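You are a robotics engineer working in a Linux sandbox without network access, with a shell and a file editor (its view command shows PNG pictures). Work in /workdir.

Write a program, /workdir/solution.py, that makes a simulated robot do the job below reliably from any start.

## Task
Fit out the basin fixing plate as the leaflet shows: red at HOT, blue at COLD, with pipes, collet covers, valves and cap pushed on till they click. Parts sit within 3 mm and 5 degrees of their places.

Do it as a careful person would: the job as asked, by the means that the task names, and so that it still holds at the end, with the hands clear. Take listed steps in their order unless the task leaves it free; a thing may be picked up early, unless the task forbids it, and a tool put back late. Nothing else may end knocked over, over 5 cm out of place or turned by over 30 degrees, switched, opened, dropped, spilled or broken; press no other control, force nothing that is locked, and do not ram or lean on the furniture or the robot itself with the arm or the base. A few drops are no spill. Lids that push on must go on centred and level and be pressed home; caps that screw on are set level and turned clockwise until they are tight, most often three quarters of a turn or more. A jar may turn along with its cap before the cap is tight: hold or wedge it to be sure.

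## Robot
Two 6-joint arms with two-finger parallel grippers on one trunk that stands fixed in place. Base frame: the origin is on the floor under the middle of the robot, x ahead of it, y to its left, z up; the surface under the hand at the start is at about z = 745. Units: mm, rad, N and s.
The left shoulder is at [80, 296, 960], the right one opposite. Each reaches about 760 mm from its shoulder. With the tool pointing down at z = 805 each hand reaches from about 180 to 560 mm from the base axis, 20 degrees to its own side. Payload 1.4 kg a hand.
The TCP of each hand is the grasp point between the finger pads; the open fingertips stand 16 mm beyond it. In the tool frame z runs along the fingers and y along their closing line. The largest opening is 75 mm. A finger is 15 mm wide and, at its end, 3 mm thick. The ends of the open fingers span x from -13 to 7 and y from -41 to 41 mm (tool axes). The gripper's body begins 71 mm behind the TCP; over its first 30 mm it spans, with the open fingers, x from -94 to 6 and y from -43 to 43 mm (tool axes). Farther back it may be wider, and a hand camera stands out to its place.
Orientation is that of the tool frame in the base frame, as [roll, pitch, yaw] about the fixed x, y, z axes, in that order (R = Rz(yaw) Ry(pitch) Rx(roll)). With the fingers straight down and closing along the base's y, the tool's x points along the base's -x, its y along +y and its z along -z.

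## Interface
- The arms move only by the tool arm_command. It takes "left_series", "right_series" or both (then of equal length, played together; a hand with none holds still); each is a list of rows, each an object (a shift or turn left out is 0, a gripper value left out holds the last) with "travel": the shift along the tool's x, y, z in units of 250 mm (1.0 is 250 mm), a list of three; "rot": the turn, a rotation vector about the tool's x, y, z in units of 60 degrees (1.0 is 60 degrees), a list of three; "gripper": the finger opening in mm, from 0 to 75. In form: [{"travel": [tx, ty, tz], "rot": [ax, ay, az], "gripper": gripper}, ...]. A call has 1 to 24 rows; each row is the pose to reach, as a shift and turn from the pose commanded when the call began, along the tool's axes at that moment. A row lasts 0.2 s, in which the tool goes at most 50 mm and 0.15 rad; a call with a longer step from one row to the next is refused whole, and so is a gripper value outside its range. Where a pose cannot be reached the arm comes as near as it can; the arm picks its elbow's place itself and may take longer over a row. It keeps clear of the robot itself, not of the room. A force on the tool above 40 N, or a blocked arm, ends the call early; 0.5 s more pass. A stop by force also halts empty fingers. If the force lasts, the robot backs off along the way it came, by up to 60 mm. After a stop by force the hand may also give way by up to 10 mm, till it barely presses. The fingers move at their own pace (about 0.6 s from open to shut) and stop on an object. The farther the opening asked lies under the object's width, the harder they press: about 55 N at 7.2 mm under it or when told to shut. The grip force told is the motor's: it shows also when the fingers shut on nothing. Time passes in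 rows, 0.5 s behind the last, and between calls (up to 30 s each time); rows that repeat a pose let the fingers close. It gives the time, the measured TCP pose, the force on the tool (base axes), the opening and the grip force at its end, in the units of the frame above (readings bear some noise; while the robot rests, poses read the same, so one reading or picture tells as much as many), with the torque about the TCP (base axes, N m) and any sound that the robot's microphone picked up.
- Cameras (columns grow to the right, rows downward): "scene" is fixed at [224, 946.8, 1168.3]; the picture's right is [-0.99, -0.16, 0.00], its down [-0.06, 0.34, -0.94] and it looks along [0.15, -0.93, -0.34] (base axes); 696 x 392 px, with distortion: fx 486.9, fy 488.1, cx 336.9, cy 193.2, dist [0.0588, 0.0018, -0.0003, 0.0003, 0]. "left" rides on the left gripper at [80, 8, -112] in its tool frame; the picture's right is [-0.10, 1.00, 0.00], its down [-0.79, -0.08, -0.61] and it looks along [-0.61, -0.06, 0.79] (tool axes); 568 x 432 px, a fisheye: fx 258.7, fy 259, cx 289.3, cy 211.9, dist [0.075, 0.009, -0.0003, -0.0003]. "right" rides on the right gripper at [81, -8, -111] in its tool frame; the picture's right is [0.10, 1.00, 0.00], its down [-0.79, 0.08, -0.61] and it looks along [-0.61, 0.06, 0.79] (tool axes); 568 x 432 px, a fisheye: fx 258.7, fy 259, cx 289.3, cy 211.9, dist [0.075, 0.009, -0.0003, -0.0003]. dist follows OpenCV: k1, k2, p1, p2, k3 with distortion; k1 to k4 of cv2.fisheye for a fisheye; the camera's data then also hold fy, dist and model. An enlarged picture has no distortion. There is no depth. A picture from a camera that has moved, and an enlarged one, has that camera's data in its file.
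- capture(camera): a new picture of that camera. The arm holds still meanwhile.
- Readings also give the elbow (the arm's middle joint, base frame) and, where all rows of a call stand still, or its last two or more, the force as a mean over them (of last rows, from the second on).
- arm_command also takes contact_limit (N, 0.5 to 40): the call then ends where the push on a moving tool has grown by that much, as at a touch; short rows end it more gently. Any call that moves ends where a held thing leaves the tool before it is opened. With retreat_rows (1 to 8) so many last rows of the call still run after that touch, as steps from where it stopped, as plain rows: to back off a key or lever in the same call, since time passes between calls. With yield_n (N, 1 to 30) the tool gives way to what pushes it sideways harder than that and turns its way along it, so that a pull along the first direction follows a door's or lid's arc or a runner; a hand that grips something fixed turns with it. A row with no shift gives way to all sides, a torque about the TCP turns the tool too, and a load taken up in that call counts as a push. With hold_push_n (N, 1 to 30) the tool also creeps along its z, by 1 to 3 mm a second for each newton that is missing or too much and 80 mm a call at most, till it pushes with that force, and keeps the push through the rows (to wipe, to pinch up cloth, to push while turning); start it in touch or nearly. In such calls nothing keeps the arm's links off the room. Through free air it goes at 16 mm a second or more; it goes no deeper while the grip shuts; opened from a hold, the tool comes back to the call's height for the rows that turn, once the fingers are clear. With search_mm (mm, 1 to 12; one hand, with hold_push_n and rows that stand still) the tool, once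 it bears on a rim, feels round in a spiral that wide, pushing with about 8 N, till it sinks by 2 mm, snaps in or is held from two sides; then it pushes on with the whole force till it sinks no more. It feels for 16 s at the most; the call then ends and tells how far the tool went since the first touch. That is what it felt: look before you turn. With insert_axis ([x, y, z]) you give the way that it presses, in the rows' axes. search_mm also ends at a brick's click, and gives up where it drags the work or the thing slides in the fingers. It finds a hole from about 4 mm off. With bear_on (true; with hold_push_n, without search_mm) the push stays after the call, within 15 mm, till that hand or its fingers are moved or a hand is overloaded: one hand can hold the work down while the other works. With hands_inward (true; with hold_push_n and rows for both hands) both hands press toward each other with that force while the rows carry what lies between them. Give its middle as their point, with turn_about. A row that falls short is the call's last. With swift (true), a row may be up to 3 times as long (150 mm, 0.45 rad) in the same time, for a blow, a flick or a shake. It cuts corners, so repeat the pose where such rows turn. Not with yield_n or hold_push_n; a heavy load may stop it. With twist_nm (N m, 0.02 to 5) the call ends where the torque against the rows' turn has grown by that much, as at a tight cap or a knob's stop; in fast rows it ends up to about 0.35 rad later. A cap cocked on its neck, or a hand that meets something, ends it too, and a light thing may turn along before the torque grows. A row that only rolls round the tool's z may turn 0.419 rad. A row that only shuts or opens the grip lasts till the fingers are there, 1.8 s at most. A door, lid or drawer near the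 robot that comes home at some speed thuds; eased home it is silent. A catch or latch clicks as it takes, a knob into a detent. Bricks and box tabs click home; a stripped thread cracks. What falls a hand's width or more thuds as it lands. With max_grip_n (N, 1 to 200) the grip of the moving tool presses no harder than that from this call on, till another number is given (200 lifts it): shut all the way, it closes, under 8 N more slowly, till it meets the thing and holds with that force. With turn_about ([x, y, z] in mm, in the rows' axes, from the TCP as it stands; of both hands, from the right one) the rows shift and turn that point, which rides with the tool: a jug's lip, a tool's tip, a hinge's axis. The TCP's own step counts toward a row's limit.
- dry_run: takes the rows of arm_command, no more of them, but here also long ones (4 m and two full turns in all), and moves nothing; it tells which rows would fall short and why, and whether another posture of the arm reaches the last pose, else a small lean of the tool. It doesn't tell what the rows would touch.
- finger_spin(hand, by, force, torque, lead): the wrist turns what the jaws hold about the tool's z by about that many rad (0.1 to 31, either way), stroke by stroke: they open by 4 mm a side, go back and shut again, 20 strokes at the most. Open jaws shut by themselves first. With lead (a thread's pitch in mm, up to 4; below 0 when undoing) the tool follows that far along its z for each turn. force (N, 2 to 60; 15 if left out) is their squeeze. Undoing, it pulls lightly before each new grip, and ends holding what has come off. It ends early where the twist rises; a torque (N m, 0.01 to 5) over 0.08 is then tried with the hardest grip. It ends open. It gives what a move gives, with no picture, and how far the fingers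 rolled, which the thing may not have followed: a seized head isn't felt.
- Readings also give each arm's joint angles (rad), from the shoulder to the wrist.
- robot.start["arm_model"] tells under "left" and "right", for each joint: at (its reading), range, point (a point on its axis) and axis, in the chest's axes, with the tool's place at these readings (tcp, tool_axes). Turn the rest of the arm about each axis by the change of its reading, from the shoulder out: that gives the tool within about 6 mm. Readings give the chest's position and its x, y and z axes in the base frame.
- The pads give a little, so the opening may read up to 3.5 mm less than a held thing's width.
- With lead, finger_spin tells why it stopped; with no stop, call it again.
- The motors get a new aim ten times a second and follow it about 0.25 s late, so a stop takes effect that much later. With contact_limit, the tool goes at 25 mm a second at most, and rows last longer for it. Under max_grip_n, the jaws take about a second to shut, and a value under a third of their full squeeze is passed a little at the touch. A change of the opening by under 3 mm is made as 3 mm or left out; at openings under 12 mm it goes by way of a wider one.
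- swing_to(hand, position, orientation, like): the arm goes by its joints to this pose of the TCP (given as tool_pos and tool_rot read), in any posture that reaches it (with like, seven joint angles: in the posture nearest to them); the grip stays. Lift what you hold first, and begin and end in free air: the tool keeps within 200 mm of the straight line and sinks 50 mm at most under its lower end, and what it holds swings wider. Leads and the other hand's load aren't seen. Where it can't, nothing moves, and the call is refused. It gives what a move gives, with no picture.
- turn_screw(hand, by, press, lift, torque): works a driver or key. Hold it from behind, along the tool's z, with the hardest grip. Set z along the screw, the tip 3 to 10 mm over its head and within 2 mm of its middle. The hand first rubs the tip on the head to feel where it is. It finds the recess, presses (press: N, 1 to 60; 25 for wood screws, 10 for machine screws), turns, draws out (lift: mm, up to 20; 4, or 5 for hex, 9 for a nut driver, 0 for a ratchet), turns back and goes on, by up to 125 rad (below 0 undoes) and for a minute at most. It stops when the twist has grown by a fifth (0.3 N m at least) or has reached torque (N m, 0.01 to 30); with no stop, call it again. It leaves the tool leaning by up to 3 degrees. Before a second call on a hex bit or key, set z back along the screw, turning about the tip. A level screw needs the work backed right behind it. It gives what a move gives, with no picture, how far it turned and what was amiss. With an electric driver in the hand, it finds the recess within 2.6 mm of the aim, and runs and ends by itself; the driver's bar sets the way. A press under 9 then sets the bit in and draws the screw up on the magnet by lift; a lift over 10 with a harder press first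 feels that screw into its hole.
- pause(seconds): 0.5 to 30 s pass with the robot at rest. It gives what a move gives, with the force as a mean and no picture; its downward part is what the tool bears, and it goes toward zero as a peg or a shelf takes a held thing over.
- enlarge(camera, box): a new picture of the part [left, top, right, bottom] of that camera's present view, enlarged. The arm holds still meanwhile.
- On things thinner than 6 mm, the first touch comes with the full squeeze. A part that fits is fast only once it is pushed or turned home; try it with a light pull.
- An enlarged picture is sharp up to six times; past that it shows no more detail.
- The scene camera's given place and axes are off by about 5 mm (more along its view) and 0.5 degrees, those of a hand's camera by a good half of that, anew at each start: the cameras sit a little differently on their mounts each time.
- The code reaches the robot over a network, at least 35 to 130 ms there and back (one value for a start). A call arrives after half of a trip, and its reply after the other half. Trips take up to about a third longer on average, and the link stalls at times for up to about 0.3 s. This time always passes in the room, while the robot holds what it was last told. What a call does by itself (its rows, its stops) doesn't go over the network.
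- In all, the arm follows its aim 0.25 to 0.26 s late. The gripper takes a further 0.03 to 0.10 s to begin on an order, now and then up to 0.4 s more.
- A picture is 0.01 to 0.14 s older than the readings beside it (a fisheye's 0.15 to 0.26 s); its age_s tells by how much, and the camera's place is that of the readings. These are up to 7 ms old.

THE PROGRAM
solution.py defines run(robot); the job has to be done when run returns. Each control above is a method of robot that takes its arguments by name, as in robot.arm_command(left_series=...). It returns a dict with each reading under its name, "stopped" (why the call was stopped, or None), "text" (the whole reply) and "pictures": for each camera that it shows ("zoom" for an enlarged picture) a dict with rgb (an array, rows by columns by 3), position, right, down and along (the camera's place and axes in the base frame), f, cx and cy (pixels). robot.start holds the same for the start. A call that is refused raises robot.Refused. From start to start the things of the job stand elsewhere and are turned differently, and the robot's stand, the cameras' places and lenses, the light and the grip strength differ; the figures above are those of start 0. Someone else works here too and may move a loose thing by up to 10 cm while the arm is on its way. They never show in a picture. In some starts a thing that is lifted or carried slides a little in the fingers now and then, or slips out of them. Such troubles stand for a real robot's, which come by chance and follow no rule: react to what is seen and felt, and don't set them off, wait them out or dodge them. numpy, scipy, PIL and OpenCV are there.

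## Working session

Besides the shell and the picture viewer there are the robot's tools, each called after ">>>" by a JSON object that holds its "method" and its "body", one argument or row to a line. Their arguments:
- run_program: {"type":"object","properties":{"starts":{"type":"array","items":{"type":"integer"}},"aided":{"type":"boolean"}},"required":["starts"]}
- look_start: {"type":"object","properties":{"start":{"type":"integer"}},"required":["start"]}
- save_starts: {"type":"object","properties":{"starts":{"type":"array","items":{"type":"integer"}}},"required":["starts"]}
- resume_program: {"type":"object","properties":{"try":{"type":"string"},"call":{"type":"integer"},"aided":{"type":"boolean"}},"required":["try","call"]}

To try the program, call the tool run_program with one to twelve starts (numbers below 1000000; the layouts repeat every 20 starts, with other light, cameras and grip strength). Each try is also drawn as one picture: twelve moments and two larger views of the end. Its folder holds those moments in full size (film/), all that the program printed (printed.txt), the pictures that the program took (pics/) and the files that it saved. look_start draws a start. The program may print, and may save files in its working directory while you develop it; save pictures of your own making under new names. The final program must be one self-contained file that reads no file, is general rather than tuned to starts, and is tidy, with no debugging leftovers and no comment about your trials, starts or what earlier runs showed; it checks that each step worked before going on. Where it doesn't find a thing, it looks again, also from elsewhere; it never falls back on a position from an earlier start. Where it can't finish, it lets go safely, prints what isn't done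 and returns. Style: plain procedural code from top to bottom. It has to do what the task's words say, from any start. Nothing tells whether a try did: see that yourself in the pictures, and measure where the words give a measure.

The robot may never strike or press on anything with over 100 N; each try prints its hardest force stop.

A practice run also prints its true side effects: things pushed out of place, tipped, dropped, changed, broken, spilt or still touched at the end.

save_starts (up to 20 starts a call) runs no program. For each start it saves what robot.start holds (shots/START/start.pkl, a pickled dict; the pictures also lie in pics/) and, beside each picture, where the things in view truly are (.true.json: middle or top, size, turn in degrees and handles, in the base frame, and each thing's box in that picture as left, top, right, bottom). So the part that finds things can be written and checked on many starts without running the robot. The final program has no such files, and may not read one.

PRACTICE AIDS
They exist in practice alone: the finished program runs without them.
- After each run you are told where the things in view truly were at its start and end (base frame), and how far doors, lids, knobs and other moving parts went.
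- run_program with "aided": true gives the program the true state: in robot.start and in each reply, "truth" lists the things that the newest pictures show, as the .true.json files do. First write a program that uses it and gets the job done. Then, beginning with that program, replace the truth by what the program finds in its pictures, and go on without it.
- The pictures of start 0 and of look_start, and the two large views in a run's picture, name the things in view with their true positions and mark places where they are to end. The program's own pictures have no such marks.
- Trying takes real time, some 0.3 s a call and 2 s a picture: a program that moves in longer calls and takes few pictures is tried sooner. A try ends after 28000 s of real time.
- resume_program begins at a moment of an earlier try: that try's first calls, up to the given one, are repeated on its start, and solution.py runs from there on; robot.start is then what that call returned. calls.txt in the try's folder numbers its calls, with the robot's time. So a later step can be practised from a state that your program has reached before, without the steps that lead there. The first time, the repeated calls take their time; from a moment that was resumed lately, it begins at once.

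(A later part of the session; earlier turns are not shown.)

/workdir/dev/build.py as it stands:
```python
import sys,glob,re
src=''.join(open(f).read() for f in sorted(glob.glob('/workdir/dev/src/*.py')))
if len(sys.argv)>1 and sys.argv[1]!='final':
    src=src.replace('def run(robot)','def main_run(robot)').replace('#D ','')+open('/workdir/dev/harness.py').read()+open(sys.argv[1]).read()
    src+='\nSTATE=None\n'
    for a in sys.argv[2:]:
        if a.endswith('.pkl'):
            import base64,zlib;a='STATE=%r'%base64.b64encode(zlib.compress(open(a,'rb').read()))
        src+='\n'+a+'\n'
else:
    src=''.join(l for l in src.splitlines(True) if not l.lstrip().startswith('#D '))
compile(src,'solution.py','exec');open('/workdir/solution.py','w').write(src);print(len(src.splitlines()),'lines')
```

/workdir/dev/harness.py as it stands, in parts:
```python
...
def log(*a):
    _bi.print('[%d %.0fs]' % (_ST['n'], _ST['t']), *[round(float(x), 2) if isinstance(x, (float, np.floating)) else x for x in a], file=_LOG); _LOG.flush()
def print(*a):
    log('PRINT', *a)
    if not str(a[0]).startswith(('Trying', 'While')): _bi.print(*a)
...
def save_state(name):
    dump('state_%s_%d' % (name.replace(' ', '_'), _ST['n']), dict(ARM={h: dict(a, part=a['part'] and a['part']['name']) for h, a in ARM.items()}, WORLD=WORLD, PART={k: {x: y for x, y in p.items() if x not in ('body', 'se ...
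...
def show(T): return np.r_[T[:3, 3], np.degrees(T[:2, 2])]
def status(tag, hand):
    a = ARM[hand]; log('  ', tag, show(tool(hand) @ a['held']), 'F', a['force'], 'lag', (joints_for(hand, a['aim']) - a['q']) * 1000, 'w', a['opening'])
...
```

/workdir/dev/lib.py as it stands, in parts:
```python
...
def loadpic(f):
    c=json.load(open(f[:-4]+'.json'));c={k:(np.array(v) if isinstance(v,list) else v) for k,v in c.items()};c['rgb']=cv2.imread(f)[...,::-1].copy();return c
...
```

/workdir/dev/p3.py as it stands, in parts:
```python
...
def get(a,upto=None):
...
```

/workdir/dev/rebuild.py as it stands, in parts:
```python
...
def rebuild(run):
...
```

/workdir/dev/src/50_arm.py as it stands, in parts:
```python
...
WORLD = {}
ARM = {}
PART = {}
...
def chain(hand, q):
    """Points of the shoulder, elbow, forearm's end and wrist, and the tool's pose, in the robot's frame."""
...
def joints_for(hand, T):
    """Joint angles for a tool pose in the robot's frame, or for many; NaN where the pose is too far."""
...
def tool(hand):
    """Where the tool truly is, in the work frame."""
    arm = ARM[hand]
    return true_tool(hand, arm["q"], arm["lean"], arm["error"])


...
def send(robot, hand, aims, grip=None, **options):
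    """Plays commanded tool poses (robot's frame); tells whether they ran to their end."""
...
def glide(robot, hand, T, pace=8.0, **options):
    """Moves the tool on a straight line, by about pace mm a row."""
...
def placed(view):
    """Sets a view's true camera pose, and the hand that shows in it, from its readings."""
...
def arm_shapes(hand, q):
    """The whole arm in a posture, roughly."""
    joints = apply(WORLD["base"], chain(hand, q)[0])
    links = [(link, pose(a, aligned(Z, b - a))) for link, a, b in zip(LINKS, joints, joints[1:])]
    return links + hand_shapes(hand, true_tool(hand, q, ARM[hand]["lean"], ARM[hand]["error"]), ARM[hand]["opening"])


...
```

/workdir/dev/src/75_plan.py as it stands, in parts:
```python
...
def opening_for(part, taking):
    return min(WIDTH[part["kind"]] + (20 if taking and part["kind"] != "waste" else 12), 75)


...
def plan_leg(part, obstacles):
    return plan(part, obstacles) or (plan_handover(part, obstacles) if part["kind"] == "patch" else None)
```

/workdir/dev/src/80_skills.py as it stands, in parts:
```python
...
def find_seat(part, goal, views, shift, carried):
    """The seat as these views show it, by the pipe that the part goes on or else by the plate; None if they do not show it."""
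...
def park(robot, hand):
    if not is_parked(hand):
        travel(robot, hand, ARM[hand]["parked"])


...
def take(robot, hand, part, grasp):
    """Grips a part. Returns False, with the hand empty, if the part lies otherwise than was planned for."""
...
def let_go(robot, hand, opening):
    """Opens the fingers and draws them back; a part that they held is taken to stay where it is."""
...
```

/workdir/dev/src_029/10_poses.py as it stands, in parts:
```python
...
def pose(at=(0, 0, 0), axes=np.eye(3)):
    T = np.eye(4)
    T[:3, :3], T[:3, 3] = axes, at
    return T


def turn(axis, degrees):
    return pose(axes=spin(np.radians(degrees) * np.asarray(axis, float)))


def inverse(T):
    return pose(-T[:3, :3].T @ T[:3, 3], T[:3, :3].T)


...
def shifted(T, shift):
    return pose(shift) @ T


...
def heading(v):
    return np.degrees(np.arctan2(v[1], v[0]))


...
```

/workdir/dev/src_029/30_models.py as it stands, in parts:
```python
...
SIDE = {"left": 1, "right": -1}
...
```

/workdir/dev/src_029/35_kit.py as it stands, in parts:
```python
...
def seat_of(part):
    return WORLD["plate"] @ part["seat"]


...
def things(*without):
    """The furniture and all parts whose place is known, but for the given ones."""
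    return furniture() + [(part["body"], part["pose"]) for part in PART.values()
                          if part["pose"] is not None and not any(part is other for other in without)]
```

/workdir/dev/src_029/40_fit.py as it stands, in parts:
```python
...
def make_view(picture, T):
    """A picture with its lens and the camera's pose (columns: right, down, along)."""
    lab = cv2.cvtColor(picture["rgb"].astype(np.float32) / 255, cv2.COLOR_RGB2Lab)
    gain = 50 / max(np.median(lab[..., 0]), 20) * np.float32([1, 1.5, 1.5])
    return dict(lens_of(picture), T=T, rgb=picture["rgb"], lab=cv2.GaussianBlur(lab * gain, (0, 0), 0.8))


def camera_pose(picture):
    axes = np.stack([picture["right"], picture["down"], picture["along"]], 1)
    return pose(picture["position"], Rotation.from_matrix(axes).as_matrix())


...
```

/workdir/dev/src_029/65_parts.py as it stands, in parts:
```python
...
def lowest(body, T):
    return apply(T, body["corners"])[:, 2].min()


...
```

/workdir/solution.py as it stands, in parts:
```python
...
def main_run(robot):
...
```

```bash
cd /workdir && cat > dev/t_drag.py <<'E'
# drags the board on purpose after a part has been fitted, to practise finding it again
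def dev_run(robot):
    global fit_part
    plain = fit_part
    which = ['blue pipe', 'red valve', 'waste pipe'][int(robot.start['left_tool_pos'][0] * 10) % 3]
    def fit_part(robot, part):
        plain(robot, part)
        if part['name'] == which:
            hand, grasp, goal = plan_leg(part, things(part)); T = part['pose']
            if take(robot, hand, part, grasp):
                glide(robot, hand, shifted(tool(hand), (-18, -55 * SIDE[hand], 0)), pace=3, free=False)
                status('dragged', hand)
                send(robot, hand, [chain(hand, ARM[hand]['q'])[1]] * 3)
                let_go(robot, hand, opening_for(part, True)); park(robot, hand)
            part['pose'] = T
    try: main_run(robot)
    finally: save_state('end')
E
python3 dev/build.py dev/t_drag.py
cat > /tmp/t3.py <<'E'
exec(open('/workdir/dev/rebuild.py').read()); jpgs=jpg=lambda *a:0
get('runs/029_start104/state_over_red_collet_cover_295.pkl')
fs=[f for f in sorted(glob.glob('/workdir/runs/029_start104/pics/3*_zoom.png'))]; _bi.print([f[-12:-9] for f in fs])
part=PART['red collet cover']
for a,b in ((1,2),(3,4),(5,6)):
    pic=loadpic(fs[a]); v=dict(make_view(pic,camera_pose(pic)),camera='left'); q=joints_for('left',v['T']@inverse(ARM['left']['mount'])); v=placed(dict(v,q=q,lean=np.zeros(6),opening=28.))
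    pic=loadpic(fs[b]); s=dict(make_view(pic,WORLD['scene']['T']),camera='scene',hand=arm_shapes('left',q))
    _bi.print(find_seat(part,seat_of(part),[v,s],np.eye(4),(part['body'],v['tool']@ARM['left']['held'])))
E
python3 /tmp/t3.py
```

```text
2391 lines
['330', '346', '347', '381', '382', '384', '385', '388', '389', '391', '392']
  seat 0.060847461940744356 [ 0.4 70.3 28.3  0.1 -0.1] moved [0.3 0.1 0.3]
None
  seat 0.03839267271715944 [ 0.1 71.1 27.9  0.  -0.1] moved [ 0.1  0.9 -0.1]
None
  seat 0.10053318096052667 [ 0.1 70.3 28.   0.   0. ] moved [-0.   0.2 -0.1]
None
```

>>> {"method": "run_program", "body": {
  "starts": [104,70,71,72,81,88]
}}

```text
start 104: the program ran to its end; ended at 1235 s after 527 calls; force stops 0; side effects: none; picture: runs/030_start104/film.png
truly, at the start (base frame, mm): chrome pipe rose middle [504.0, 352.0, 763.0], turned -163.0 degrees; chrome pipe rose middle [327.0, 28.0, 751.0], turned 166.0 degrees; moisture board patch middle [640.0, 310.0, 779.0], turned -90.0 degrees; waste pipe collar middle [449.0, -181.0, 762.0], turned 122.0 degrees; hot tail pipe middle [530.0, 210.0, 807.0], turned -90.0 degrees; hot collet cover middle [474.0, -298.0, 762.0], turned 141.0 degrees; hot stop valve middle [420.0, 263.0, 769.0], turned -134.0 degrees; cold tail pipe middle [645.0, -170.0, 807.0], turned -90.0 degrees; cold collet cover middle [336.0, 113.0, 750.0], turned 170.0 degrees; cold stop valve middle [534.0, -315.0, 788.0], turned -90.0 degrees; waste tail pipe middle [670.0, -281.0, 773.0], turned -80.0 degrees; waste test cap middle [615.0, -351.0, 767.0], turned -50.0 degrees; basin tails board middle [560.0, 20.0, 762.0], turned -90.0 degrees; basin fixing plate middle [580.0, 20.0, 798.0], turned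 -90.0 degrees
truly, at the end (base frame, mm): chrome pipe rose middle [580.0, 89.0, 839.0], turned -180.0 degrees; chrome pipe rose middle [580.0, -50.0, 839.0], turned 142.0 degrees; moisture board patch middle [580.0, 19.0, 827.0], turned -90.0 degrees; waste pipe collar middle [581.0, 19.0, 839.0], turned 162.0 degrees; hot stop valve middle [574.0, 89.0, 892.0], turned -90.0 degrees; cold tail pipe middle [580.0, -51.0, 833.0], turned -81.0 degrees; cold collet cover middle [580.0, -51.0, 812.0], turned 82.0 degrees; cold stop valve middle [574.0, -51.0, 892.0], turned -90.0 degrees; waste tail pipe middle [580.0, 19.0, 828.0], turned -16.0 degrees; waste test cap middle [580.0, 19.0, 864.0], turned -48.0 degrees
All parts are fitted.

start 70: the program ran to its end; ended at 1244 s after 525 calls; force stops 0; side effects: none; picture: runs/030_start70/film.png
truly, at the start (base frame, mm): chrome pipe rose middle [452.0, 322.0, 763.0], turned 114.0 degrees; chrome pipe rose middle [254.0, -28.0, 751.0], turned 138.0 degrees; moisture board patch middle [590.0, 260.0, 779.0], turned -90.0 degrees; waste pipe collar middle [564.0, -342.0, 762.0], turned 176.0 degrees; hot tail pipe middle [480.0, 160.0, 807.0], turned -90.0 degrees; hot collet cover middle [316.0, -255.0, 750.0], turned -138.0 degrees; hot stop valve middle [378.0, 266.0, 770.0], turned -141.0 degrees; cold tail pipe middle [595.0, -220.0, 807.0], turned -90.0 degrees; cold collet cover middle [277.0, 69.0, 750.0], turned -112.0 degrees; cold stop valve middle [510.0, -399.0, 771.0], turned -43.0 degrees; waste tail pipe middle [557.0, -249.0, 773.0], turned -97.0 degrees; waste test cap middle [596.0, -420.0, 767.0], turned -36.0 degrees; basin fixing plate middle [530.0, -30.0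, 798.0], turned -90.0 degrees; basin tails board middle [510.0, -30.0, 762.0], turned -90.0 degrees
truly, at the end (base frame, mm): chrome pipe rose middle [530.0, 38.0, 839.0], turned 77.0 degrees; chrome pipe rose middle [531.0, -101.0, 839.0], turned 73.0 degrees; moisture board patch middle [530.0, -32.0, 827.0], turned -90.0 degrees; waste pipe collar middle [530.0, -31.0, 839.0], turned 179.0 degrees; hot stop valve middle [524.0, 39.0, 892.0], turned -85.0 degrees; cold tail pipe middle [530.0, -101.0, 833.0], turned -76.0 degrees; cold stop valve middle [524.0, -101.0, 892.0], turned -90.0 degrees; waste tail pipe middle [530.0, -31.0, 828.0], turned -135.0 degrees; waste test cap middle [530.0, -31.0, 864.0], turned -17.0 degrees
All parts are fitted.

start 71: the program ran to its end; ended at 1210 s after 517 calls; force stops 0; side effects: none; picture: runs/030_start71/film.png
truly, at the start (base frame, mm): chrome pipe rose middle [482.0, 348.0, 763.0], turned 68.0 degrees; chrome pipe rose middle [278.0, -8.0, 751.0], turned 5.0 degrees; moisture board patch middle [590.0, 260.0, 779.0], turned -90.0 degrees; waste pipe collar middle [488.0, -355.0, 762.0], turned 129.0 degrees; hot tail pipe middle [480.0, 160.0, 807.0], turned -90.0 degrees; hot collet cover middle [360.0, -255.0, 757.0], turned 152.0 degrees; hot stop valve middle [297.0, 257.0, 759.0], turned 124.0 degrees; cold tail pipe middle [595.0, -220.0, 807.0], turned -90.0 degrees; cold collet cover middle [381.0, 174.0, 762.0], turned 100.0 degrees; cold stop valve middle [478.0, -438.0, 771.0], turned 136.0 degrees; waste tail pipe middle [580.0, -295.0, 802.0], turned -90.0 degrees; waste test cap middle [574.0, -437.0, 767.0], turned -144.0 degrees; basin fixing plate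 middle [530.0, -30.0, 798.0], turned -90.0 degrees; basin tails board middle [510.0, -30.0, 762.0], turned -90.0 degrees
truly, at the end (base frame, mm): chrome pipe rose middle [530.0, -99.0, 839.0], turned 5.0 degrees; chrome pipe rose middle [530.0, 41.0, 839.0], turned 46.0 degrees; moisture board patch middle [530.0, -30.0, 827.0], turned -90.0 degrees; waste pipe collar middle [530.0, -30.0, 839.0], turned 142.0 degrees; hot tail pipe middle [530.0, 41.0, 833.0], turned -86.0 degrees; hot collet cover middle [530.0, 41.0, 812.0], turned 173.0 degrees; hot stop valve middle [524.0, 41.0, 892.0], turned -90.0 degrees; cold tail pipe middle [530.0, -99.0, 833.0], turned -79.0 degrees; cold collet cover middle [530.0, -99.0, 812.0], turned 63.0 degrees; cold stop valve middle [524.0, -99.0, 892.0], turned -90.0 degrees; waste tail pipe middle [530.0, -29.0, 828.0], turned -73.0 degrees; waste test cap middle [530.0, -29.0, 864.0], turned -131.0 degrees
All parts are fitted.

start 72: the program ran to its end; ended at 1224 s after 518 calls; force stops 0; side effects: none; picture: runs/030_start72/film.png
truly, at the start (base frame, mm): chrome pipe rose middle [499.0, 370.0, 763.0], turned -116.0 degrees; chrome pipe rose middle [308.0, -91.0, 751.0], turned -17.0 degrees; moisture board patch middle [590.0, 310.0, 779.0], turned -90.0 degrees; waste pipe collar middle [534.0, -187.0, 762.0], turned -134.0 degrees; hot tail pipe middle [480.0, 210.0, 807.0], turned -90.0 degrees; hot collet cover middle [363.0, -293.0, 758.0], turned 95.0 degrees; hot stop valve middle [306.0, 314.0, 759.0], turned 108.0 degrees; cold tail pipe middle [595.0, -170.0, 807.0], turned -90.0 degrees; cold collet cover middle [377.0, 205.0, 762.0], turned -5.0 degrees; cold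 stop valve middle [471.0, -402.0, 770.0], turned -141.0 degrees; waste tail pipe middle [607.0, -303.0, 773.0], turned 40.0 degrees; waste test cap middle [616.0, -416.0, 767.0], turned 72.0 degrees; basin fixing plate middle [530.0, 20.0, 798.0], turned -90.0 degrees; basin tails board middle [510.0, 20.0, 762.0], turned -90.0 degrees
truly, at the end (base frame, mm): chrome pipe rose middle [530.0, 89.0, 839.0], turned -151.0 degrees; chrome pipe rose middle [530.0, -51.0, 839.0], turned -41.0 degrees; moisture board patch middle [529.0, 20.0, 827.0], turned 90.0 degrees; waste pipe collar middle [530.0, 19.0, 839.0], turned -137.0 degrees; hot tail pipe middle [529.0, 89.0, 833.0], turned -103.0 degrees; hot collet cover middle [529.0, 89.0, 812.0], turned 136.0 degrees; hot stop valve middle [523.0, 88.0, 892.0], turned -83.0 degrees; cold tail pipe middle [530.0, -51.0, 833.0], turned -69.0 degrees; cold collet cover middle [530.0, -51.0, 812.0], turned -51.0 degrees; cold stop valve middle [524.0, -51.0, 892.0], turned -90.0 degrees; waste tail pipe middle [529.0, 19.0, 828.0], turned -78.0 degrees; waste test cap middle [529.0, 19.0, 864.0], turned 84.0 degrees
All parts are fitted.

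start 81: the program ran to its end; ended at 1248 s after 505 calls; force stops 0; side effects: none; picture: runs/030_start81/film.png
truly, at the start (base frame, mm): chrome pipe rose middle [512.0, 410.0, 763.0], turned -112.0 degrees; chrome pipe rose middle [305.0, -56.0, 751.0], turned 20.0 degrees; moisture board patch middle [590.0, 360.0, 779.0], turned -90.0 degrees; waste pipe collar middle [504.0, -352.0, 762.0], turned -77.0 degrees; hot tail pipe middle [480.0, 260.0, 807.0], turned -90.0 degrees; hot collet cover middle [286.0, -170.0, 750.0], turned -173.0 degrees; hot stop valve middle [328.0, 361.0, 759.0], turned 82.0 degrees; cold tail pipe middle [595.0, -120.0, 807.0], turned -90.0 degrees; cold collet cover middle [294.0, 114.0, 750.0], turned 73.0 degrees; cold stop valve middle [472.0, -291.0, 771.0], turned -119.0 degrees; waste tail pipe middle [580.0, -195.0, 802.0], turned -90.0 degrees; waste test cap middle [591.0, -318.0, 767.0], turned -85.0 degrees; basin fixing plate middle [530.0, 70.0, 798.0], turned -90.0 degrees; basin tails board middle [510.0, 70.0, 762.0], turned -90.0 degrees
truly, at the end (base frame, mm): chrome pipe rose middle [529.0, 139.0, 839.0], turned -145.0 degrees; chrome pipe rose middle [530.0, 0.0, 839.0], turned -8.0 degrees; moisture board patch middle [530.0, 70.0, 827.0], turned 90.0 degrees; waste pipe collar middle [530.0, 69.0, 839.0], turned -119.0 degrees; hot tail pipe middle [529.0, 139.0, 833.0], turned -84.0 degrees; hot collet cover middle [529.0, 139.0, 812.0], turned -105.0 degrees; hot stop valve middle [523.0, 139.0, 892.0], turned -83.0 degrees; cold tail pipe middle [530.0, -1.0, 833.0], turned -84.0 degrees; cold collet cover middle [530.0, -1.0, 812.0], turned 42.0 degrees; cold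 stop valve middle [524.0, -1.0, 892.0], turned -91.0 degrees; waste tail pipe middle [529.0, 69.0, 828.0], turned -55.0 degrees; waste test cap middle [529.0, 69.0, 864.0], turned -81.0 degrees
All parts are fitted.

start 88: the program ran to its end; ended at 1280 s after 503 calls; force stops 0; side effects: none; picture: runs/030_start88/film.png
truly, at the start (base frame, mm): chrome pipe rose middle [470.0, 503.0, 763.0], turned -56.0 degrees; chrome pipe rose middle [355.0, -46.0, 758.0], turned 96.0 degrees; moisture board patch middle [590.0, 410.0, 779.0], turned -90.0 degrees; waste pipe collar middle [467.0, -286.0, 762.0], turned 92.0 degrees; hot tail pipe middle [480.0, 310.0, 807.0], turned -90.0 degrees; hot collet cover middle [432.0, -112.0, 762.0], turned 121.0 degrees; hot stop valve middle [403.0, 365.0, 771.0], turned 28.0 degrees; cold tail pipe middle [595.0, -70.0, 807.0], turned -90.0 degrees; cold collet cover middle [281.0, 183.0, 750.0], turned 167.0 degrees; cold stop valve middle [484.0, -215.0, 788.0], turned -90.0 degrees; waste tail pipe middle [550.0, -195.0, 773.0], turned -153.0 degrees; waste test cap middle [573.0, -300.0, 767.0], turned -150.0 degrees; basin fixing plate middle [530.0, 120.0, 798.0], turned -90.0 degrees; basin tails board middle [510.0, 120.0, 762.0], turned -90.0 degrees
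truly, at the end (base frame, mm): chrome pipe rose middle [529.0, 190.0, 839.0], turned -94.0 degrees; chrome pipe rose middle [530.0, 49.0, 839.0], turned -148.0 degrees; moisture board patch middle [529.0, 118.0, 827.0], turned 90.0 degrees; waste pipe collar middle [530.0, 120.0, 839.0], turned 107.0 degrees; hot tail pipe middle [529.0, 189.0, 833.0], turned -108.0 degrees; hot collet cover middle [529.0, 189.0, 812.0], turned 152.0 degrees; hot stop valve middle [523.0, 189.0, 892.0], turned -90.0 degrees; cold tail pipe middle [529.0, 49.0, 833.0], turned -83.0 degrees; cold collet cover middle [529.0, 49.0, 812.0], turned -144.0 degrees; cold stop valve middle [523.0, 49.0, 892.0], turned -89.0 degrees; waste tail pipe middle [529.0, 119.0, 828.0], turned -104.0 degrees; waste test cap middle [529.0, 119.0, 864.0], turned -133.0 degrees
All parts are fitted.
```

```bash
cd /workdir && python3 dev/sm.py 030 | cut -c1-420; grep -H "dragged" runs/030_*/log.txt | cut -c1-200; grep -H "home? .* valve" runs/030_*/log.txt | cut -c1-200
```

```text
-- 70 repi@50: l30t!h | blpi@77: r23t!h | recoco@117: l38t!h | blcoco@150: r23t!h | wapi@178: r98> r45t!h | pa@223: l90tth | horo@275: l30th | coro@304: r30th | co@335: r30th | reva@374:<364 no grip was found for the red valve.>S l-97>{381 stopped in row 9 (left hand): the held}<381 the red valve slipped out of the fingers.>S l-52> l30t!h l30 | blva@454: r-30t!h | ca@488: r30t!h <525 All parts are fitted.> | end 525
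-- 71 repi@49: l30t!h | blpi@77: r23t!h | recoco@119: r-30> l30t!h | blcoco@164: r30t!h | wapi@194: r30t!h r30 | pa@244: l90tth | horo@290: l30th | coro@313: l45th | co@346: r30th | reva@381: l60> l30t!h | blva@430: r68> r68> r30t!h | ca@485: r30t!h <517 All parts are fitted.> | end 517
-- 72 repi@50: l23t!h | blpi@79: r30t!h | recoco@113: r-23> l23t!h | blcoco@165: r38t!h | wapi@200: r-38t!h | pa@232: Htth | horo@299: l30th | coro@330: r38S r38th | co@372: r45th | reva@396: l60> l30t!h l30 | blva@456: r-45t!h | ca@487: r38t!h <518 All parts are fitted.> | end 518
-- 81 repi@50: l23t!h | blpi@74: r30t!h | recoco@103: l23S l23 l23t!h | blcoco@161: r30t!h | wapi@197: r38t!h | pa@221: Htth | horo@292: l23th | coro@322: r38th | co@348: r45th | reva@376: l68> l30t!h l30 | blva@438: r-38t!h | ca@471: r45t!h <505 All parts are fitted.> | end 505
-- 88 repi@49: l23t!h | blpi@77: r38t!h | recoco@116: l30t!h | blcoco@154: l30t!h | wapi@189: r68> l23t!h l23 | pa@251: Htth | horo@313: l23th | coro@337: l30th | co@366: r45th | reva@395: l68> l23t!h | blva@447: r45t!h | ca@471: r45t!h <503 All parts are fitted.> | end 503
-- 104 repi@49: l38t!h | blpi@80: r38t!h | recoco@115: r8> l38t!h | blcoco@167: r38S r38t!h | wapi@234:S l45t!hh l45 | pa@293: l90tth | horo@335: l38th | coro@363: r45th | co@400: l45th | reva@425: l-60> l38t!h | blva@473: r45t!h | ca@498: r45t!h <527 All parts are fitted.> | end 527
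runs/030_start104/log.txt:[288 700s]    dragged [-2.4 -4.7 32.6  0.9 -2.5] F [-10.6  15.7   2.5] lag [ 65.5  37.5 -11.6 -48.5 -55.1  -5.5] w 31.0
runs/030_start70/log.txt:[449 1090s]    dragged [ -2.7  64.5 103.1  -0.3  -5. ] F [-6.  15.4 -0.3] lag [ 67.1  26.9 -31.6 -46.3 -64.7   8.3] w 33.2
runs/030_start71/log.txt:[239 602s]    dragged [-1.5  7.  35.7 -0.1  3.6] F [ -6.5 -16.2   1.8] lag [ 70.   35.1  -5.9 -43.7 -44.6  11.9] w 30.7
runs/030_start72/log.txt:[451 1087s]    dragged [ -3.1  62.  106.   -0.4  -3.7] F [-6.1 15.  -1. ] lag [ 70.8  28.2 -27.5 -22.1 -59.9   5.1] w 33.0
runs/030_start81/log.txt:[434 1097s]    dragged [ -1.2  62.6 107.9  -1.3  -4. ] F [-5.7 13.5 -2.7] lag [ 66.8  21.5 -18.8  -7.2 -70.3  16.1] w 32.3
runs/030_start88/log.txt:[246 658s]    dragged [-0.4 -6.9 35.9 -1.4 -4.4] F [-5.4 14.3  0.4] lag [ 67.5  36.3 -22.8  -6.2 -69.1  29.2] w 31.0
runs/030_start104/log.txt:[473 1119s]   home? red valve 0.64 [-0.8 -0.5  0.5 -0.3  0. ] twist -0.22
runs/030_start104/log.txt:[498 1175s]   home? blue valve 0.57 [-0.6 -0.1  0.2 -0.3  0. ] twist 0.19
runs/030_start70/log.txt:[436 1060s]   home? red valve 0.64 [-0.7  0.2  0.8 -0.2  0.2] twist -1.24
runs/030_start70/log.txt:[488 1170s]   home? blue valve 0.63 [-0.5  0.4  0.4 -0.3  0. ] twist 0.59
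runs/030_start71/log.txt:[430 1020s]   home? red valve 0.64 [-0.3 -0.1  0.3 -0.2 -0.2] twist -0.26
runs/030_start71/log.txt:[485 1144s]   home? blue valve 0.63 [-0.2  0.1  0.5 -0.4 -0.3] twist -0.02
runs/030_start72/log.txt:[444 1066s]   home? red valve 0.66 [-0.2 -0.1  0.2 -0.2  0. ] twist -0.18
runs/030_start72/log.txt:[487 1161s]   home? blue valve 0.6 [-0.2  0.   0.  -0.4 -0. ] twist -0.37
runs/030_start81/log.txt:[424 1070s]   home? red valve 0.62 [-0.4 -0.5  0.2 -0.2 -0. ] twist -0.34
runs/030_start81/log.txt:[471 1175s]   home? blue valve 0.57 [ 0.9  0.8  0.9 -1.2 -0.9] twist 0.33
runs/030_start88/log.txt:[447 1153s]   home? red valve 0.61 [ 0.  -0.7 -0.2 -0.2 -0.1] twist -0.13
runs/030_start88/log.txt:[471 1211s]   home? blue valve 0.56 [-0.6  0.3  0.3  0.  -0.4] twist 0.41
```

```bash
cd /workdir && sed -i "s/which = .*/which = ['blue pipe', 'collar', 'waste pipe'][int(robot.start['left_tool_pos'][0] * 10) % 3]/; s/(-18, -55 \* SIDE\[hand\], 0)/(-75, -25 * SIDE[hand], -4)/" dev/t_drag.py && python3 dev/build.py dev/t_drag.py
```

```text
2391 lines
```

>>> {"method": "run_program", "body": {
  "starts": [70,71,72]
}}

```text
start 70: the program ran to its end; ended at 1284 s after 535 calls; force stops 0; side effects: none; picture: runs/031_start70/film.png
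truly, at the start (base frame, mm): chrome pipe rose middle [452.0, 322.0, 763.0], turned 114.0 degrees; chrome pipe rose middle [254.0, -28.0, 751.0], turned 138.0 degrees; moisture board patch middle [590.0, 260.0, 779.0], turned -90.0 degrees; waste pipe collar middle [564.0, -342.0, 762.0], turned 176.0 degrees; hot tail pipe middle [480.0, 160.0, 807.0], turned -90.0 degrees; hot collet cover middle [316.0, -255.0, 750.0], turned -138.0 degrees; hot stop valve middle [378.0, 266.0, 770.0], turned -141.0 degrees; cold tail pipe middle [595.0, -220.0, 807.0], turned -90.0 degrees; cold collet cover middle [277.0, 69.0, 750.0], turned -112.0 degrees; cold stop valve middle [510.0, -399.0, 771.0], turned -43.0 degrees; waste tail pipe middle [557.0, -249.0, 773.0], turned -97.0 degrees; waste test cap middle [596.0, -420.0, 767.0], turned -36.0 degrees; basin fixing plate middle [530.0, -30.0, 798.0], turned -90.0 degrees; basin tails board middle [510.0, -30.0, 762.0], turned -90.0 degrees
truly, at the end (base frame, mm): chrome pipe rose middle [530.0, 40.0, 839.0], turned 87.0 degrees; chrome pipe rose middle [530.0, -100.0, 839.0], turned 73.0 degrees; moisture board patch middle [529.0, -29.0, 827.0], turned -90.0 degrees; waste pipe collar middle [528.0, -30.0, 839.0], turned -173.0 degrees; hot stop valve middle [523.0, 40.0, 892.0], turned -90.0 degrees; cold tail pipe middle [529.0, -100.0, 833.0], turned -63.0 degrees; cold stop valve middle [523.0, -100.0, 892.0], turned -90.0 degrees; waste tail pipe middle [529.0, -30.0, 828.0], turned -134.0 degrees; waste test cap middle [529.0, -30.0, 864.0], turned -23.0 degrees
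All parts are fitted.

start 71: the program ran to its end; ended at 1203 s after 510 calls; force stops 0; side effects: none; picture: runs/031_start71/film.png
truly, at the start (base frame, mm): chrome pipe rose middle [482.0, 348.0, 763.0], turned 68.0 degrees; chrome pipe rose middle [278.0, -8.0, 751.0], turned 5.0 degrees; moisture board patch middle [590.0, 260.0, 779.0], turned -90.0 degrees; waste pipe collar middle [488.0, -355.0, 762.0], turned 129.0 degrees; hot tail pipe middle [480.0, 160.0, 807.0], turned -90.0 degrees; hot collet cover middle [360.0, -255.0, 757.0], turned 152.0 degrees; hot stop valve middle [297.0, 257.0, 759.0], turned 124.0 degrees; cold tail pipe middle [595.0, -220.0, 807.0], turned -90.0 degrees; cold collet cover middle [381.0, 174.0, 762.0], turned 100.0 degrees; cold stop valve middle [478.0, -438.0, 771.0], turned 136.0 degrees; waste tail pipe middle [580.0, -295.0, 802.0], turned -90.0 degrees; waste test cap middle [574.0, -437.0, 767.0], turned -144.0 degrees; basin fixing plate middle [530.0, -30.0, 798.0], turned -90.0 degrees; basin tails board middle [510.0, -30.0, 762.0], turned -90.0 degrees
truly, at the end (base frame, mm): chrome pipe rose middle [530.0, 41.0, 839.0], turned 27.0 degrees; chrome pipe rose middle [530.0, -100.0, 839.0], turned -36.0 degrees; moisture board patch middle [528.0, -30.0, 827.0], turned -90.0 degrees; waste pipe collar middle [530.0, -29.0, 839.0], turned 144.0 degrees; hot tail pipe middle [529.0, 41.0, 833.0], turned -82.0 degrees; hot collet cover middle [529.0, 41.0, 812.0], turned -130.0 degrees; hot stop valve middle [523.0, 41.0, 892.0], turned -90.0 degrees; cold tail pipe middle [529.0, -99.0, 833.0], turned -86.0 degrees; cold collet cover middle [529.0, -99.0, 812.0], turned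 71.0 degrees; cold stop valve middle [523.0, -99.0, 892.0], turned -90.0 degrees; waste tail pipe middle [529.0, -29.0, 828.0], turned -67.0 degrees; waste test cap middle [529.0, -29.0, 864.0], turned -122.0 degrees
All parts are fitted.

start 72: the program ran to its end; ended at 1201 s after 507 calls; force stops 0; side effects: none; picture: runs/031_start72/film.png
truly, at the start (base frame, mm): chrome pipe rose middle [499.0, 370.0, 763.0], turned -116.0 degrees; chrome pipe rose middle [308.0, -91.0, 751.0], turned -17.0 degrees; moisture board patch middle [590.0, 310.0, 779.0], turned -90.0 degrees; waste pipe collar middle [534.0, -187.0, 762.0], turned -134.0 degrees; hot tail pipe middle [480.0, 210.0, 807.0], turned -90.0 degrees; hot collet cover middle [363.0, -293.0, 758.0], turned 95.0 degrees; hot stop valve middle [306.0, 314.0, 759.0], turned 108.0 degrees; cold tail pipe middle [595.0, -170.0, 807.0], turned -90.0 degrees; cold collet cover middle [377.0, 205.0, 762.0], turned -5.0 degrees; cold stop valve middle [471.0, -402.0, 770.0], turned -141.0 degrees; waste tail pipe middle [607.0, -303.0, 773.0], turned 40.0 degrees; waste test cap middle [616.0, -416.0, 767.0], turned 72.0 degrees; basin fixing plate middle [530.0, 20.0, 798.0], turned -90.0 degrees; basin tails board middle [510.0, 20.0, 762.0], turned -90.0 degrees
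truly, at the end (base frame, mm): chrome pipe rose middle [530.0, 89.0, 839.0], turned -160.0 degrees; chrome pipe rose middle [530.0, -50.0, 839.0], turned -44.0 degrees; moisture board patch middle [529.0, 20.0, 827.0], turned 90.0 degrees; waste pipe collar middle [529.0, 19.0, 839.0], turned -121.0 degrees; hot tail pipe middle [529.0, 89.0, 833.0], turned -103.0 degrees; hot collet cover middle [529.0, 89.0, 812.0], turned 160.0 degrees; hot stop valve middle [523.0, 89.0, 892.0], turned -90.0 degrees; cold tail pipe middle [529.0, -51.0, 833.0], turned -69.0 degrees; cold collet cover middle [529.0, -51.0, 812.0], turned -53.0 degrees; cold stop valve middle [523.0, -51.0, 892.0], turned -90.0 degrees; waste tail pipe middle [529.0, 19.0, 828.0], turned -78.0 degrees; waste test cap middle [529.0, 19.0, 864.0], turned 78.0 degrees
All parts are fitted.
```

```bash
cd /workdir && python3 dev/sm.py 031 | cut -c1-420; grep -H "dragged" runs/031_*/log.txt | cut -c1-200
```

```text
-- 70 repi@50: l30t!h | blpi@75: r23t!h | recoco@103: l38t!h | blcoco@139: r23t!h | wapi@180: r98>{189 stopped in row 9 (right hand): the hel}<189 the waste pipe slipped out of the fingers.>S r120> r45t!h | pa@246: l90tth | horo@294: l30th | coro@320: r30th | co@347: r30th r30 | reva@394:<386 no grip was found for the red valve.>S l-97> l-38> l38t!h | blva@467: r-38t!h | ca@494: r30t!h <535 All parts are fitted.> | e
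-- 71 repi@49: l30t!h | blpi@80: r23t!h | recoco@120: r-30> l30t!h | blcoco@172: r30t!h | wapi@204: r30t!h r30 | pa@246: l90tth | horo@289: l30th | coro@317: r23th | co@348: r30th | reva@378: l60> l30t!h | blva@428: r68> r30t!h | ca@476: r30t!h <510 All parts are fitted.> | end 510
-- 72 repi@50: l23t!h | blpi@82: r30t!h | recoco@111: r-30>S l38t!h | blcoco@156: r38t!h | wapi@183: r-38t!h | pa@221: Htth | horo@286: l30th | coro@308: r38th | co@341: r45th l30 | reva@388: l60> l30t!h | blva@443: r-45t!h | ca@471: r45t!h <507 All parts are fitted.> | end 507
runs/031_start70/log.txt:[381 935s]    dragged [-17.7   4.8  91.5 -11.3   2.1] F [16.1 -0.3 -0.6] lag [  59.8  -24.4   26.3  117.1 -107.8   54.1] w 54.6
runs/031_start71/log.txt:[241 596s]    dragged [-10.5   4.9  39.7  -9.2   0.2] F [17.4 -0.1 -5. ] lag [ 64.3 -41.4  23.6 115.4 -95.5  17.2] w 30.2
runs/031_start72/log.txt:[383 931s]    dragged [-12.3  -3.6  85.5 -11.7  -2.4] F [16.9 -0.2 -1.9] lag [  63.3  -28.    36.7  133.7 -109.2   51.1] w 53.8
```

```bash
cd /workdir && cat > dev/t_drag.py <<'E'
# shifts the program's idea of the board, as if the board had been moved, to practise finding it again
def dev_run(robot):
    global fit_part, lift
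    plain, plain_lift, done = fit_part, lift, []
    which = ['blue pipe', 'collar', 'blue collet cover'][int(robot.start['left_tool_pos'][0] * 10) % 3]
    def upset():
        back = pose((14, -45, 0)) @ turn(Z, 3); done.append(1); log('UPSET', show(WORLD['base']), heading(WORLD['base'][:3, 0]))
        WORLD.update(base=back @ WORLD["base"], leaflet=[(body, back @ T) for body, T in WORLD["leaflet"]])
        WORLD["scene"]["T"] = back @ WORLD["scene"]["T"]
        for p in PART.values():
            if p['pose'] is not None and lowest(p['body'], p['pose']) < -6: p['pose'] = back @ p['pose']
    def lift(robot, hand):
        plain_lift(robot, hand)
        if ARM[hand]['part']['name'] == which == 'blue collet cover' and not done: upset()
    def fit_part(robot, part):
        plain(robot, part); log('BASE', show(WORLD['base']), heading(WORLD['base'][:3, 0]))
        if part['name'] == which and not done: park(robot, 'left'); park(robot, 'right'); upset()
    try: main_run(robot)
    finally: save_state('end')
E
python3 dev/build.py dev/t_drag.py
```

```text
2393 lines
```

>>> {"method": "run_program", "body": {
  "starts": [70,71,81,104]
}}

```text
start 70: the program ran to its end; ended at 1402 s after 570 calls; force stops 0; side effects: none; picture: runs/032_start70/film.png
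truly, at the start (base frame, mm): chrome pipe rose middle [452.0, 322.0, 763.0], turned 114.0 degrees; chrome pipe rose middle [254.0, -28.0, 751.0], turned 138.0 degrees; moisture board patch middle [590.0, 260.0, 779.0], turned -90.0 degrees; waste pipe collar middle [564.0, -342.0, 762.0], turned 176.0 degrees; hot tail pipe middle [480.0, 160.0, 807.0], turned -90.0 degrees; hot collet cover middle [316.0, -255.0, 750.0], turned -138.0 degrees; hot stop valve middle [378.0, 266.0, 770.0], turned -141.0 degrees; cold tail pipe middle [595.0, -220.0, 807.0], turned -90.0 degrees; cold collet cover middle [277.0, 69.0, 750.0], turned -112.0 degrees; cold stop valve middle [510.0, -399.0, 771.0], turned -43.0 degrees; waste tail pipe middle [557.0, -249.0, 773.0], turned -97.0 degrees; waste test cap middle [596.0, -420.0, 767.0], turned -36.0 degrees; basin fixing plate middle [530.0, -30.0, 798.0], turned -90.0 degrees; basin tails board middle [510.0, -30.0, 762.0], turned -90.0 degrees
truly, at the end (base frame, mm): chrome pipe rose middle [529.0, 39.0, 839.0], turned 84.0 degrees; chrome pipe rose middle [530.0, -100.0, 839.0], turned 80.0 degrees; moisture board patch middle [530.0, -31.0, 827.0], turned -90.0 degrees; waste pipe collar middle [529.0, -31.0, 839.0], turned -177.0 degrees; hot tail pipe middle [530.0, 40.0, 833.0], turned -84.0 degrees; hot stop valve middle [524.0, 40.0, 892.0], turned -91.0 degrees; cold tail pipe middle [530.0, -100.0, 833.0], turned -74.0 degrees; cold stop valve middle [524.0, -100.0, 892.0], turned -90.0 degrees; waste tail pipe middle [530.0, -30.0, 828.0], turned -121.0 degrees; waste test cap middle [530.0, -30.0, 864.0], turned -20.0 degrees
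All parts are fitted.

start 71: the program ran to its end; ended at 1581 s after 693 calls; force stops 0; side effects: none; picture: runs/032_start71/film.png
truly, at the start (base frame, mm): chrome pipe rose middle [482.0, 348.0, 763.0], turned 68.0 degrees; chrome pipe rose middle [278.0, -8.0, 751.0], turned 5.0 degrees; moisture board patch middle [590.0, 260.0, 779.0], turned -90.0 degrees; waste pipe collar middle [488.0, -355.0, 762.0], turned 129.0 degrees; hot tail pipe middle [480.0, 160.0, 807.0], turned -90.0 degrees; hot collet cover middle [360.0, -255.0, 757.0], turned 152.0 degrees; hot stop valve middle [297.0, 257.0, 759.0], turned 124.0 degrees; cold tail pipe middle [595.0, -220.0, 807.0], turned -90.0 degrees; cold collet cover middle [381.0, 174.0, 762.0], turned 100.0 degrees; cold stop valve middle [478.0, -438.0, 771.0], turned 136.0 degrees; waste tail pipe middle [580.0, -295.0, 802.0], turned -90.0 degrees; waste test cap middle [574.0, -437.0, 767.0], turned -144.0 degrees; basin fixing plate middle [530.0, -30.0, 798.0], turned -90.0 degrees; basin tails board middle [510.0, -30.0, 762.0], turned -90.0 degrees
truly, at the end (base frame, mm): chrome pipe rose middle [530.0, -101.0, 839.0], turned -1.0 degrees; chrome pipe rose middle [530.0, 40.0, 839.0], turned 41.0 degrees; moisture board patch middle [530.0, -30.0, 827.0], turned -90.0 degrees; waste pipe collar middle [530.0, -30.0, 839.0], turned 149.0 degrees; hot tail pipe middle [530.0, 40.0, 833.0], turned -87.0 degrees; hot collet cover middle [530.0, 40.0, 812.0], turned -109.0 degrees; hot stop valve middle [524.0, 40.0, 892.0], turned -90.0 degrees; cold tail pipe middle [530.0, -100.0, 833.0], turned -87.0 degrees; cold collet cover middle [530.0, -100.0, 812.0], turned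 100.0 degrees; cold stop valve middle [524.0, -100.0, 892.0], turned -90.0 degrees; waste tail pipe middle [530.0, -30.0, 828.0], turned -61.0 degrees; waste test cap middle [530.0, -30.0, 864.0], turned -130.0 degrees
All parts are fitted.

start 81: the program ran to its end; ended at 1523 s after 626 calls; force stops 0; side effects: none; picture: runs/032_start81/film.png
truly, at the start (base frame, mm): chrome pipe rose middle [512.0, 410.0, 763.0], turned -112.0 degrees; chrome pipe rose middle [305.0, -56.0, 751.0], turned 20.0 degrees; moisture board patch middle [590.0, 360.0, 779.0], turned -90.0 degrees; waste pipe collar middle [504.0, -352.0, 762.0], turned -77.0 degrees; hot tail pipe middle [480.0, 260.0, 807.0], turned -90.0 degrees; hot collet cover middle [286.0, -170.0, 750.0], turned -173.0 degrees; hot stop valve middle [328.0, 361.0, 759.0], turned 82.0 degrees; cold tail pipe middle [595.0, -120.0, 807.0], turned -90.0 degrees; cold collet cover middle [294.0, 114.0, 750.0], turned 73.0 degrees; cold stop valve middle [472.0, -291.0, 771.0], turned -119.0 degrees; waste tail pipe middle [580.0, -195.0, 802.0], turned -90.0 degrees; waste test cap middle [591.0, -318.0, 767.0], turned -85.0 degrees; basin fixing plate middle [530.0, 70.0, 798.0], turned -90.0 degrees; basin tails board middle [510.0, 70.0, 762.0], turned -90.0 degrees
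truly, at the end (base frame, mm): chrome pipe rose middle [529.0, 140.0, 839.0], turned -138.0 degrees; chrome pipe rose middle [530.0, -1.0, 839.0], turned 60.0 degrees; moisture board patch middle [529.0, 70.0, 827.0], turned 90.0 degrees; waste pipe collar middle [530.0, 70.0, 839.0], turned -15.0 degrees; hot tail pipe middle [529.0, 140.0, 833.0], turned -92.0 degrees; hot stop valve middle [523.0, 140.0, 892.0], turned -91.0 degrees; cold tail pipe middle [529.0, 0.0, 833.0], turned -73.0 degrees; cold stop valve middle [523.0, -1.0, 892.0], turned -87.0 degrees; waste tail pipe middle [529.0, 70.0, 828.0], turned -63.0 degrees; waste test cap middle [529.0, 70.0, 864.0], turned -79.0 degrees
All parts are fitted.

start 104: the program ran to its end; ended at 1528 s after 678 calls; force stops 0; side effects: none; picture: runs/032_start104/film.png
truly, at the start (base frame, mm): chrome pipe rose middle [504.0, 352.0, 763.0], turned -163.0 degrees; chrome pipe rose middle [327.0, 28.0, 751.0], turned 166.0 degrees; moisture board patch middle [640.0, 310.0, 779.0], turned -90.0 degrees; waste pipe collar middle [449.0, -181.0, 762.0], turned 122.0 degrees; hot tail pipe middle [530.0, 210.0, 807.0], turned -90.0 degrees; hot collet cover middle [474.0, -298.0, 762.0], turned 141.0 degrees; hot stop valve middle [420.0, 263.0, 769.0], turned -134.0 degrees; cold tail pipe middle [645.0, -170.0, 807.0], turned -90.0 degrees; cold collet cover middle [336.0, 113.0, 750.0], turned 170.0 degrees; cold stop valve middle [534.0, -315.0, 788.0], turned -90.0 degrees; waste tail pipe middle [670.0, -281.0, 773.0], turned -80.0 degrees; waste test cap middle [615.0, -351.0, 767.0], turned -50.0 degrees; basin tails board middle [560.0, 20.0, 762.0], turned -90.0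 degrees; basin fixing plate middle [580.0, 20.0, 798.0], turned -90.0 degrees
truly, at the end (base frame, mm): chrome pipe rose middle [580.0, 90.0, 839.0], turned -179.0 degrees; chrome pipe rose middle [579.0, -50.0, 839.0], turned 138.0 degrees; moisture board patch middle [579.0, 20.0, 827.0], turned -90.0 degrees; waste pipe collar middle [579.0, 20.0, 839.0], turned 161.0 degrees; hot stop valve middle [573.0, 90.0, 892.0], turned -90.0 degrees; cold stop valve middle [573.0, -50.0, 892.0], turned -89.0 degrees; waste tail pipe middle [579.0, 20.0, 828.0], turned -15.0 degrees; waste test cap middle [579.0, 20.0, 864.0], turned -40.0 degrees
All parts are fitted.
```

```bash
cd /workdir; python3 dev/sm.py 032 | cut -c1-560; for s in 70 71 81 104; do echo "== $s"; grep -E "UPSET|board move|held up" runs/032_start$s/log.txt | cut -c1-150; grep BASE runs/032_start$s/log.txt | tail -1; done; grep -c "held up" runs/03[01]_*/log.txt
```

```text
-- 70 repi@50: l30t!h | blpi@74: r23t!h | recoco@105: l38S l30t!h | blcoco@147: r23t!h | wapi@179: r98> r45t!h | pa@227: l90tth | horo@272: l30th | coro@294: r30th | co@321: r30th | reva@350: l-97> l-97> l-45> l-60> l30SSS<438 the board has been moved.>S l68> l30t!h | blva@493: r-38t!h | ca@523: r30tt!h <570 All parts are fitted.> | end 570
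-- 71 repi@49: l30t!h | blpi@77: r23t!h | recoco@112: r-23> l30t!h | blcoco@169: r30<225 the blue collet cover does not go on.>SSSSSSSSS<283 the board has been moved.>S r23t!h | wapi@325: r30tt!h | pa@366: l90tth | horo@411: l30S l30th | coro@461: l45th | co@496: r30th | reva@520: l60> l30t!h | blva@572: r98> r68> r68>{589 stopped in row 8 (right hand): the hel}<589 the blue valve slipped out of the fingers.>S r68> r30t!h | ca@651: r30t!h <693 All parts are fitted.> | end 693
-- 81 repi@50: l23t!h | blpi@75: r30t!h | recoco@105: l23S l23t!h | blcoco@156: r30t!h | wapi@198: r38t!h | pa@225: Htth | horo@292: l23th | coro@319: l38th | co@341: r45th | reva@375: l68> l23<441 the red valve does not go on.>SSS<501 the board has been moved.>S l30t!h | blva@538: r-38tt!h | ca@592: r45t!h <626 All parts are fitted.> | end 626
-- 104 repi@49: l38t!h | blpi@74: r38t!h | recoco@102: r8>S r15> l38t!h | blcoco@163: r38<213 the blue collet cover does not go on.>SSSSSSSSS<275 the board has been moved.>S r38t!h | wapi@317: r-52> l45t!hhh | pa@392: l90tt{431 left OOR: row 1 (row 1: the arm can't }h | horo@435: l38th | coro@469: r38tttth | co@541: l45th | reva@573:S l-60> l45t!h | blva@615: r45t!h | ca@649: r45t!h <678 All parts are fitted.> | end 678
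== 70
[117 333s]   board move 0.5 [-3.3 -0.3  0. ] [-2.4 -0.3  0. ]
[350 877s] UPSET [-501.9   29.4 -762.5   -1.    -0. ] -0.4
[396 1011s]   board move 0.17 [  9.2 -43.3   0. ] [ 16.4 -43.1   0. ]
[438 1099s]   board move 0.18 [ 10.1 -45.6   0. ] [ 17.4 -45.4   0. ]
[445 1132s]   board move 0.51 [-0.7  2.8  0. ] [-0.8  2.8  0. ]
[568 1395s] BASE [-501.6   30.  -762.5   -1.    -0. ] -0.41
== 71
[183 458s] UPSET [-505.5   30.9 -760.6   -0.8    0. ] 0.65
[241 554s]   board move 0.19 [  8.8 -44.4   0. ] [ 16.  -44.2   0. ]
[283 644s]   board move 0.17 [ 10.1 -45.2   0. ] [ 17.3 -45.    0. ]
[288 683s]   board move 0.56 [-1.6  1.3  0. ] [-1.1  1.3  0. ]
[427 1001s]   board move 0.59 [-0.2 -0.6  0. ] [-0.2 -0.6  0. ]
[599 1384s]   board move 0.56 [-0.6 -0.7  0. ] [-0.1 -0.7  0. ]
[691 1572s] BASE [-505.2   30.7 -760.6   -0.8    0. ] 0.68
== 81
[124 349s]   board move 0.59 [-0.8  0.3  0. ] [-0.3  0.3  0. ]
[375 944s] UPSET [-516.5  -69.2 -760.6   -0.8   -0.2] 1.04
[457 1140s]   board move 0.24 [  8.5 -45.4   0. ] [ 16.5 -45.1   0. ]
[501 1236s]   board move 0.2 [  9.3 -45.4   0. ] [ 17.  -45.2   0. ]
[508 1271s]   board move 0.5 [-1.4 -0.3  0. ] [-1.  -0.3  0. ]
[624 1513s] BASE [-515.8  -67.7 -760.6   -0.8   -0.2] 0.9
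== 104
[112 285s]   board move 0.55 [-0.1 -0.7  0. ] [-0.3 -0.7  0. ]
[173 431s] UPSET [-579.1  -21.8 -758.7   -0.5    0.1] 1.11
[232 532s]   board move 0.22 [  6.9 -44.1   0. ] [ 14.1 -43.9   0. ]
[275 623s]   board move 0.15 [  9.2 -45.4   0. ] [ 16.6 -45.2   0. ]
[283 671s]   board move 0.58 [-1.7  1.2  0. ] [-1.6  1.2  0. ]
[573 1297s]   board move 0.55 [0.4 0.2 0. ] [0.3 0.2 0. ]
[676 1520s] BASE [-577.9  -21.3 -758.7   -0.5    0.1] 1.09
runs/030_start104/log.txt:0
runs/030_start70/log.txt:0
runs/030_start71/log.txt:0
runs/030_start72/log.txt:0
runs/030_start81/log.txt:0
runs/030_start88/log.txt:0
runs/031_start70/log.txt:0
runs/031_start71/log.txt:0
runs/031_start72/log.txt:0
```

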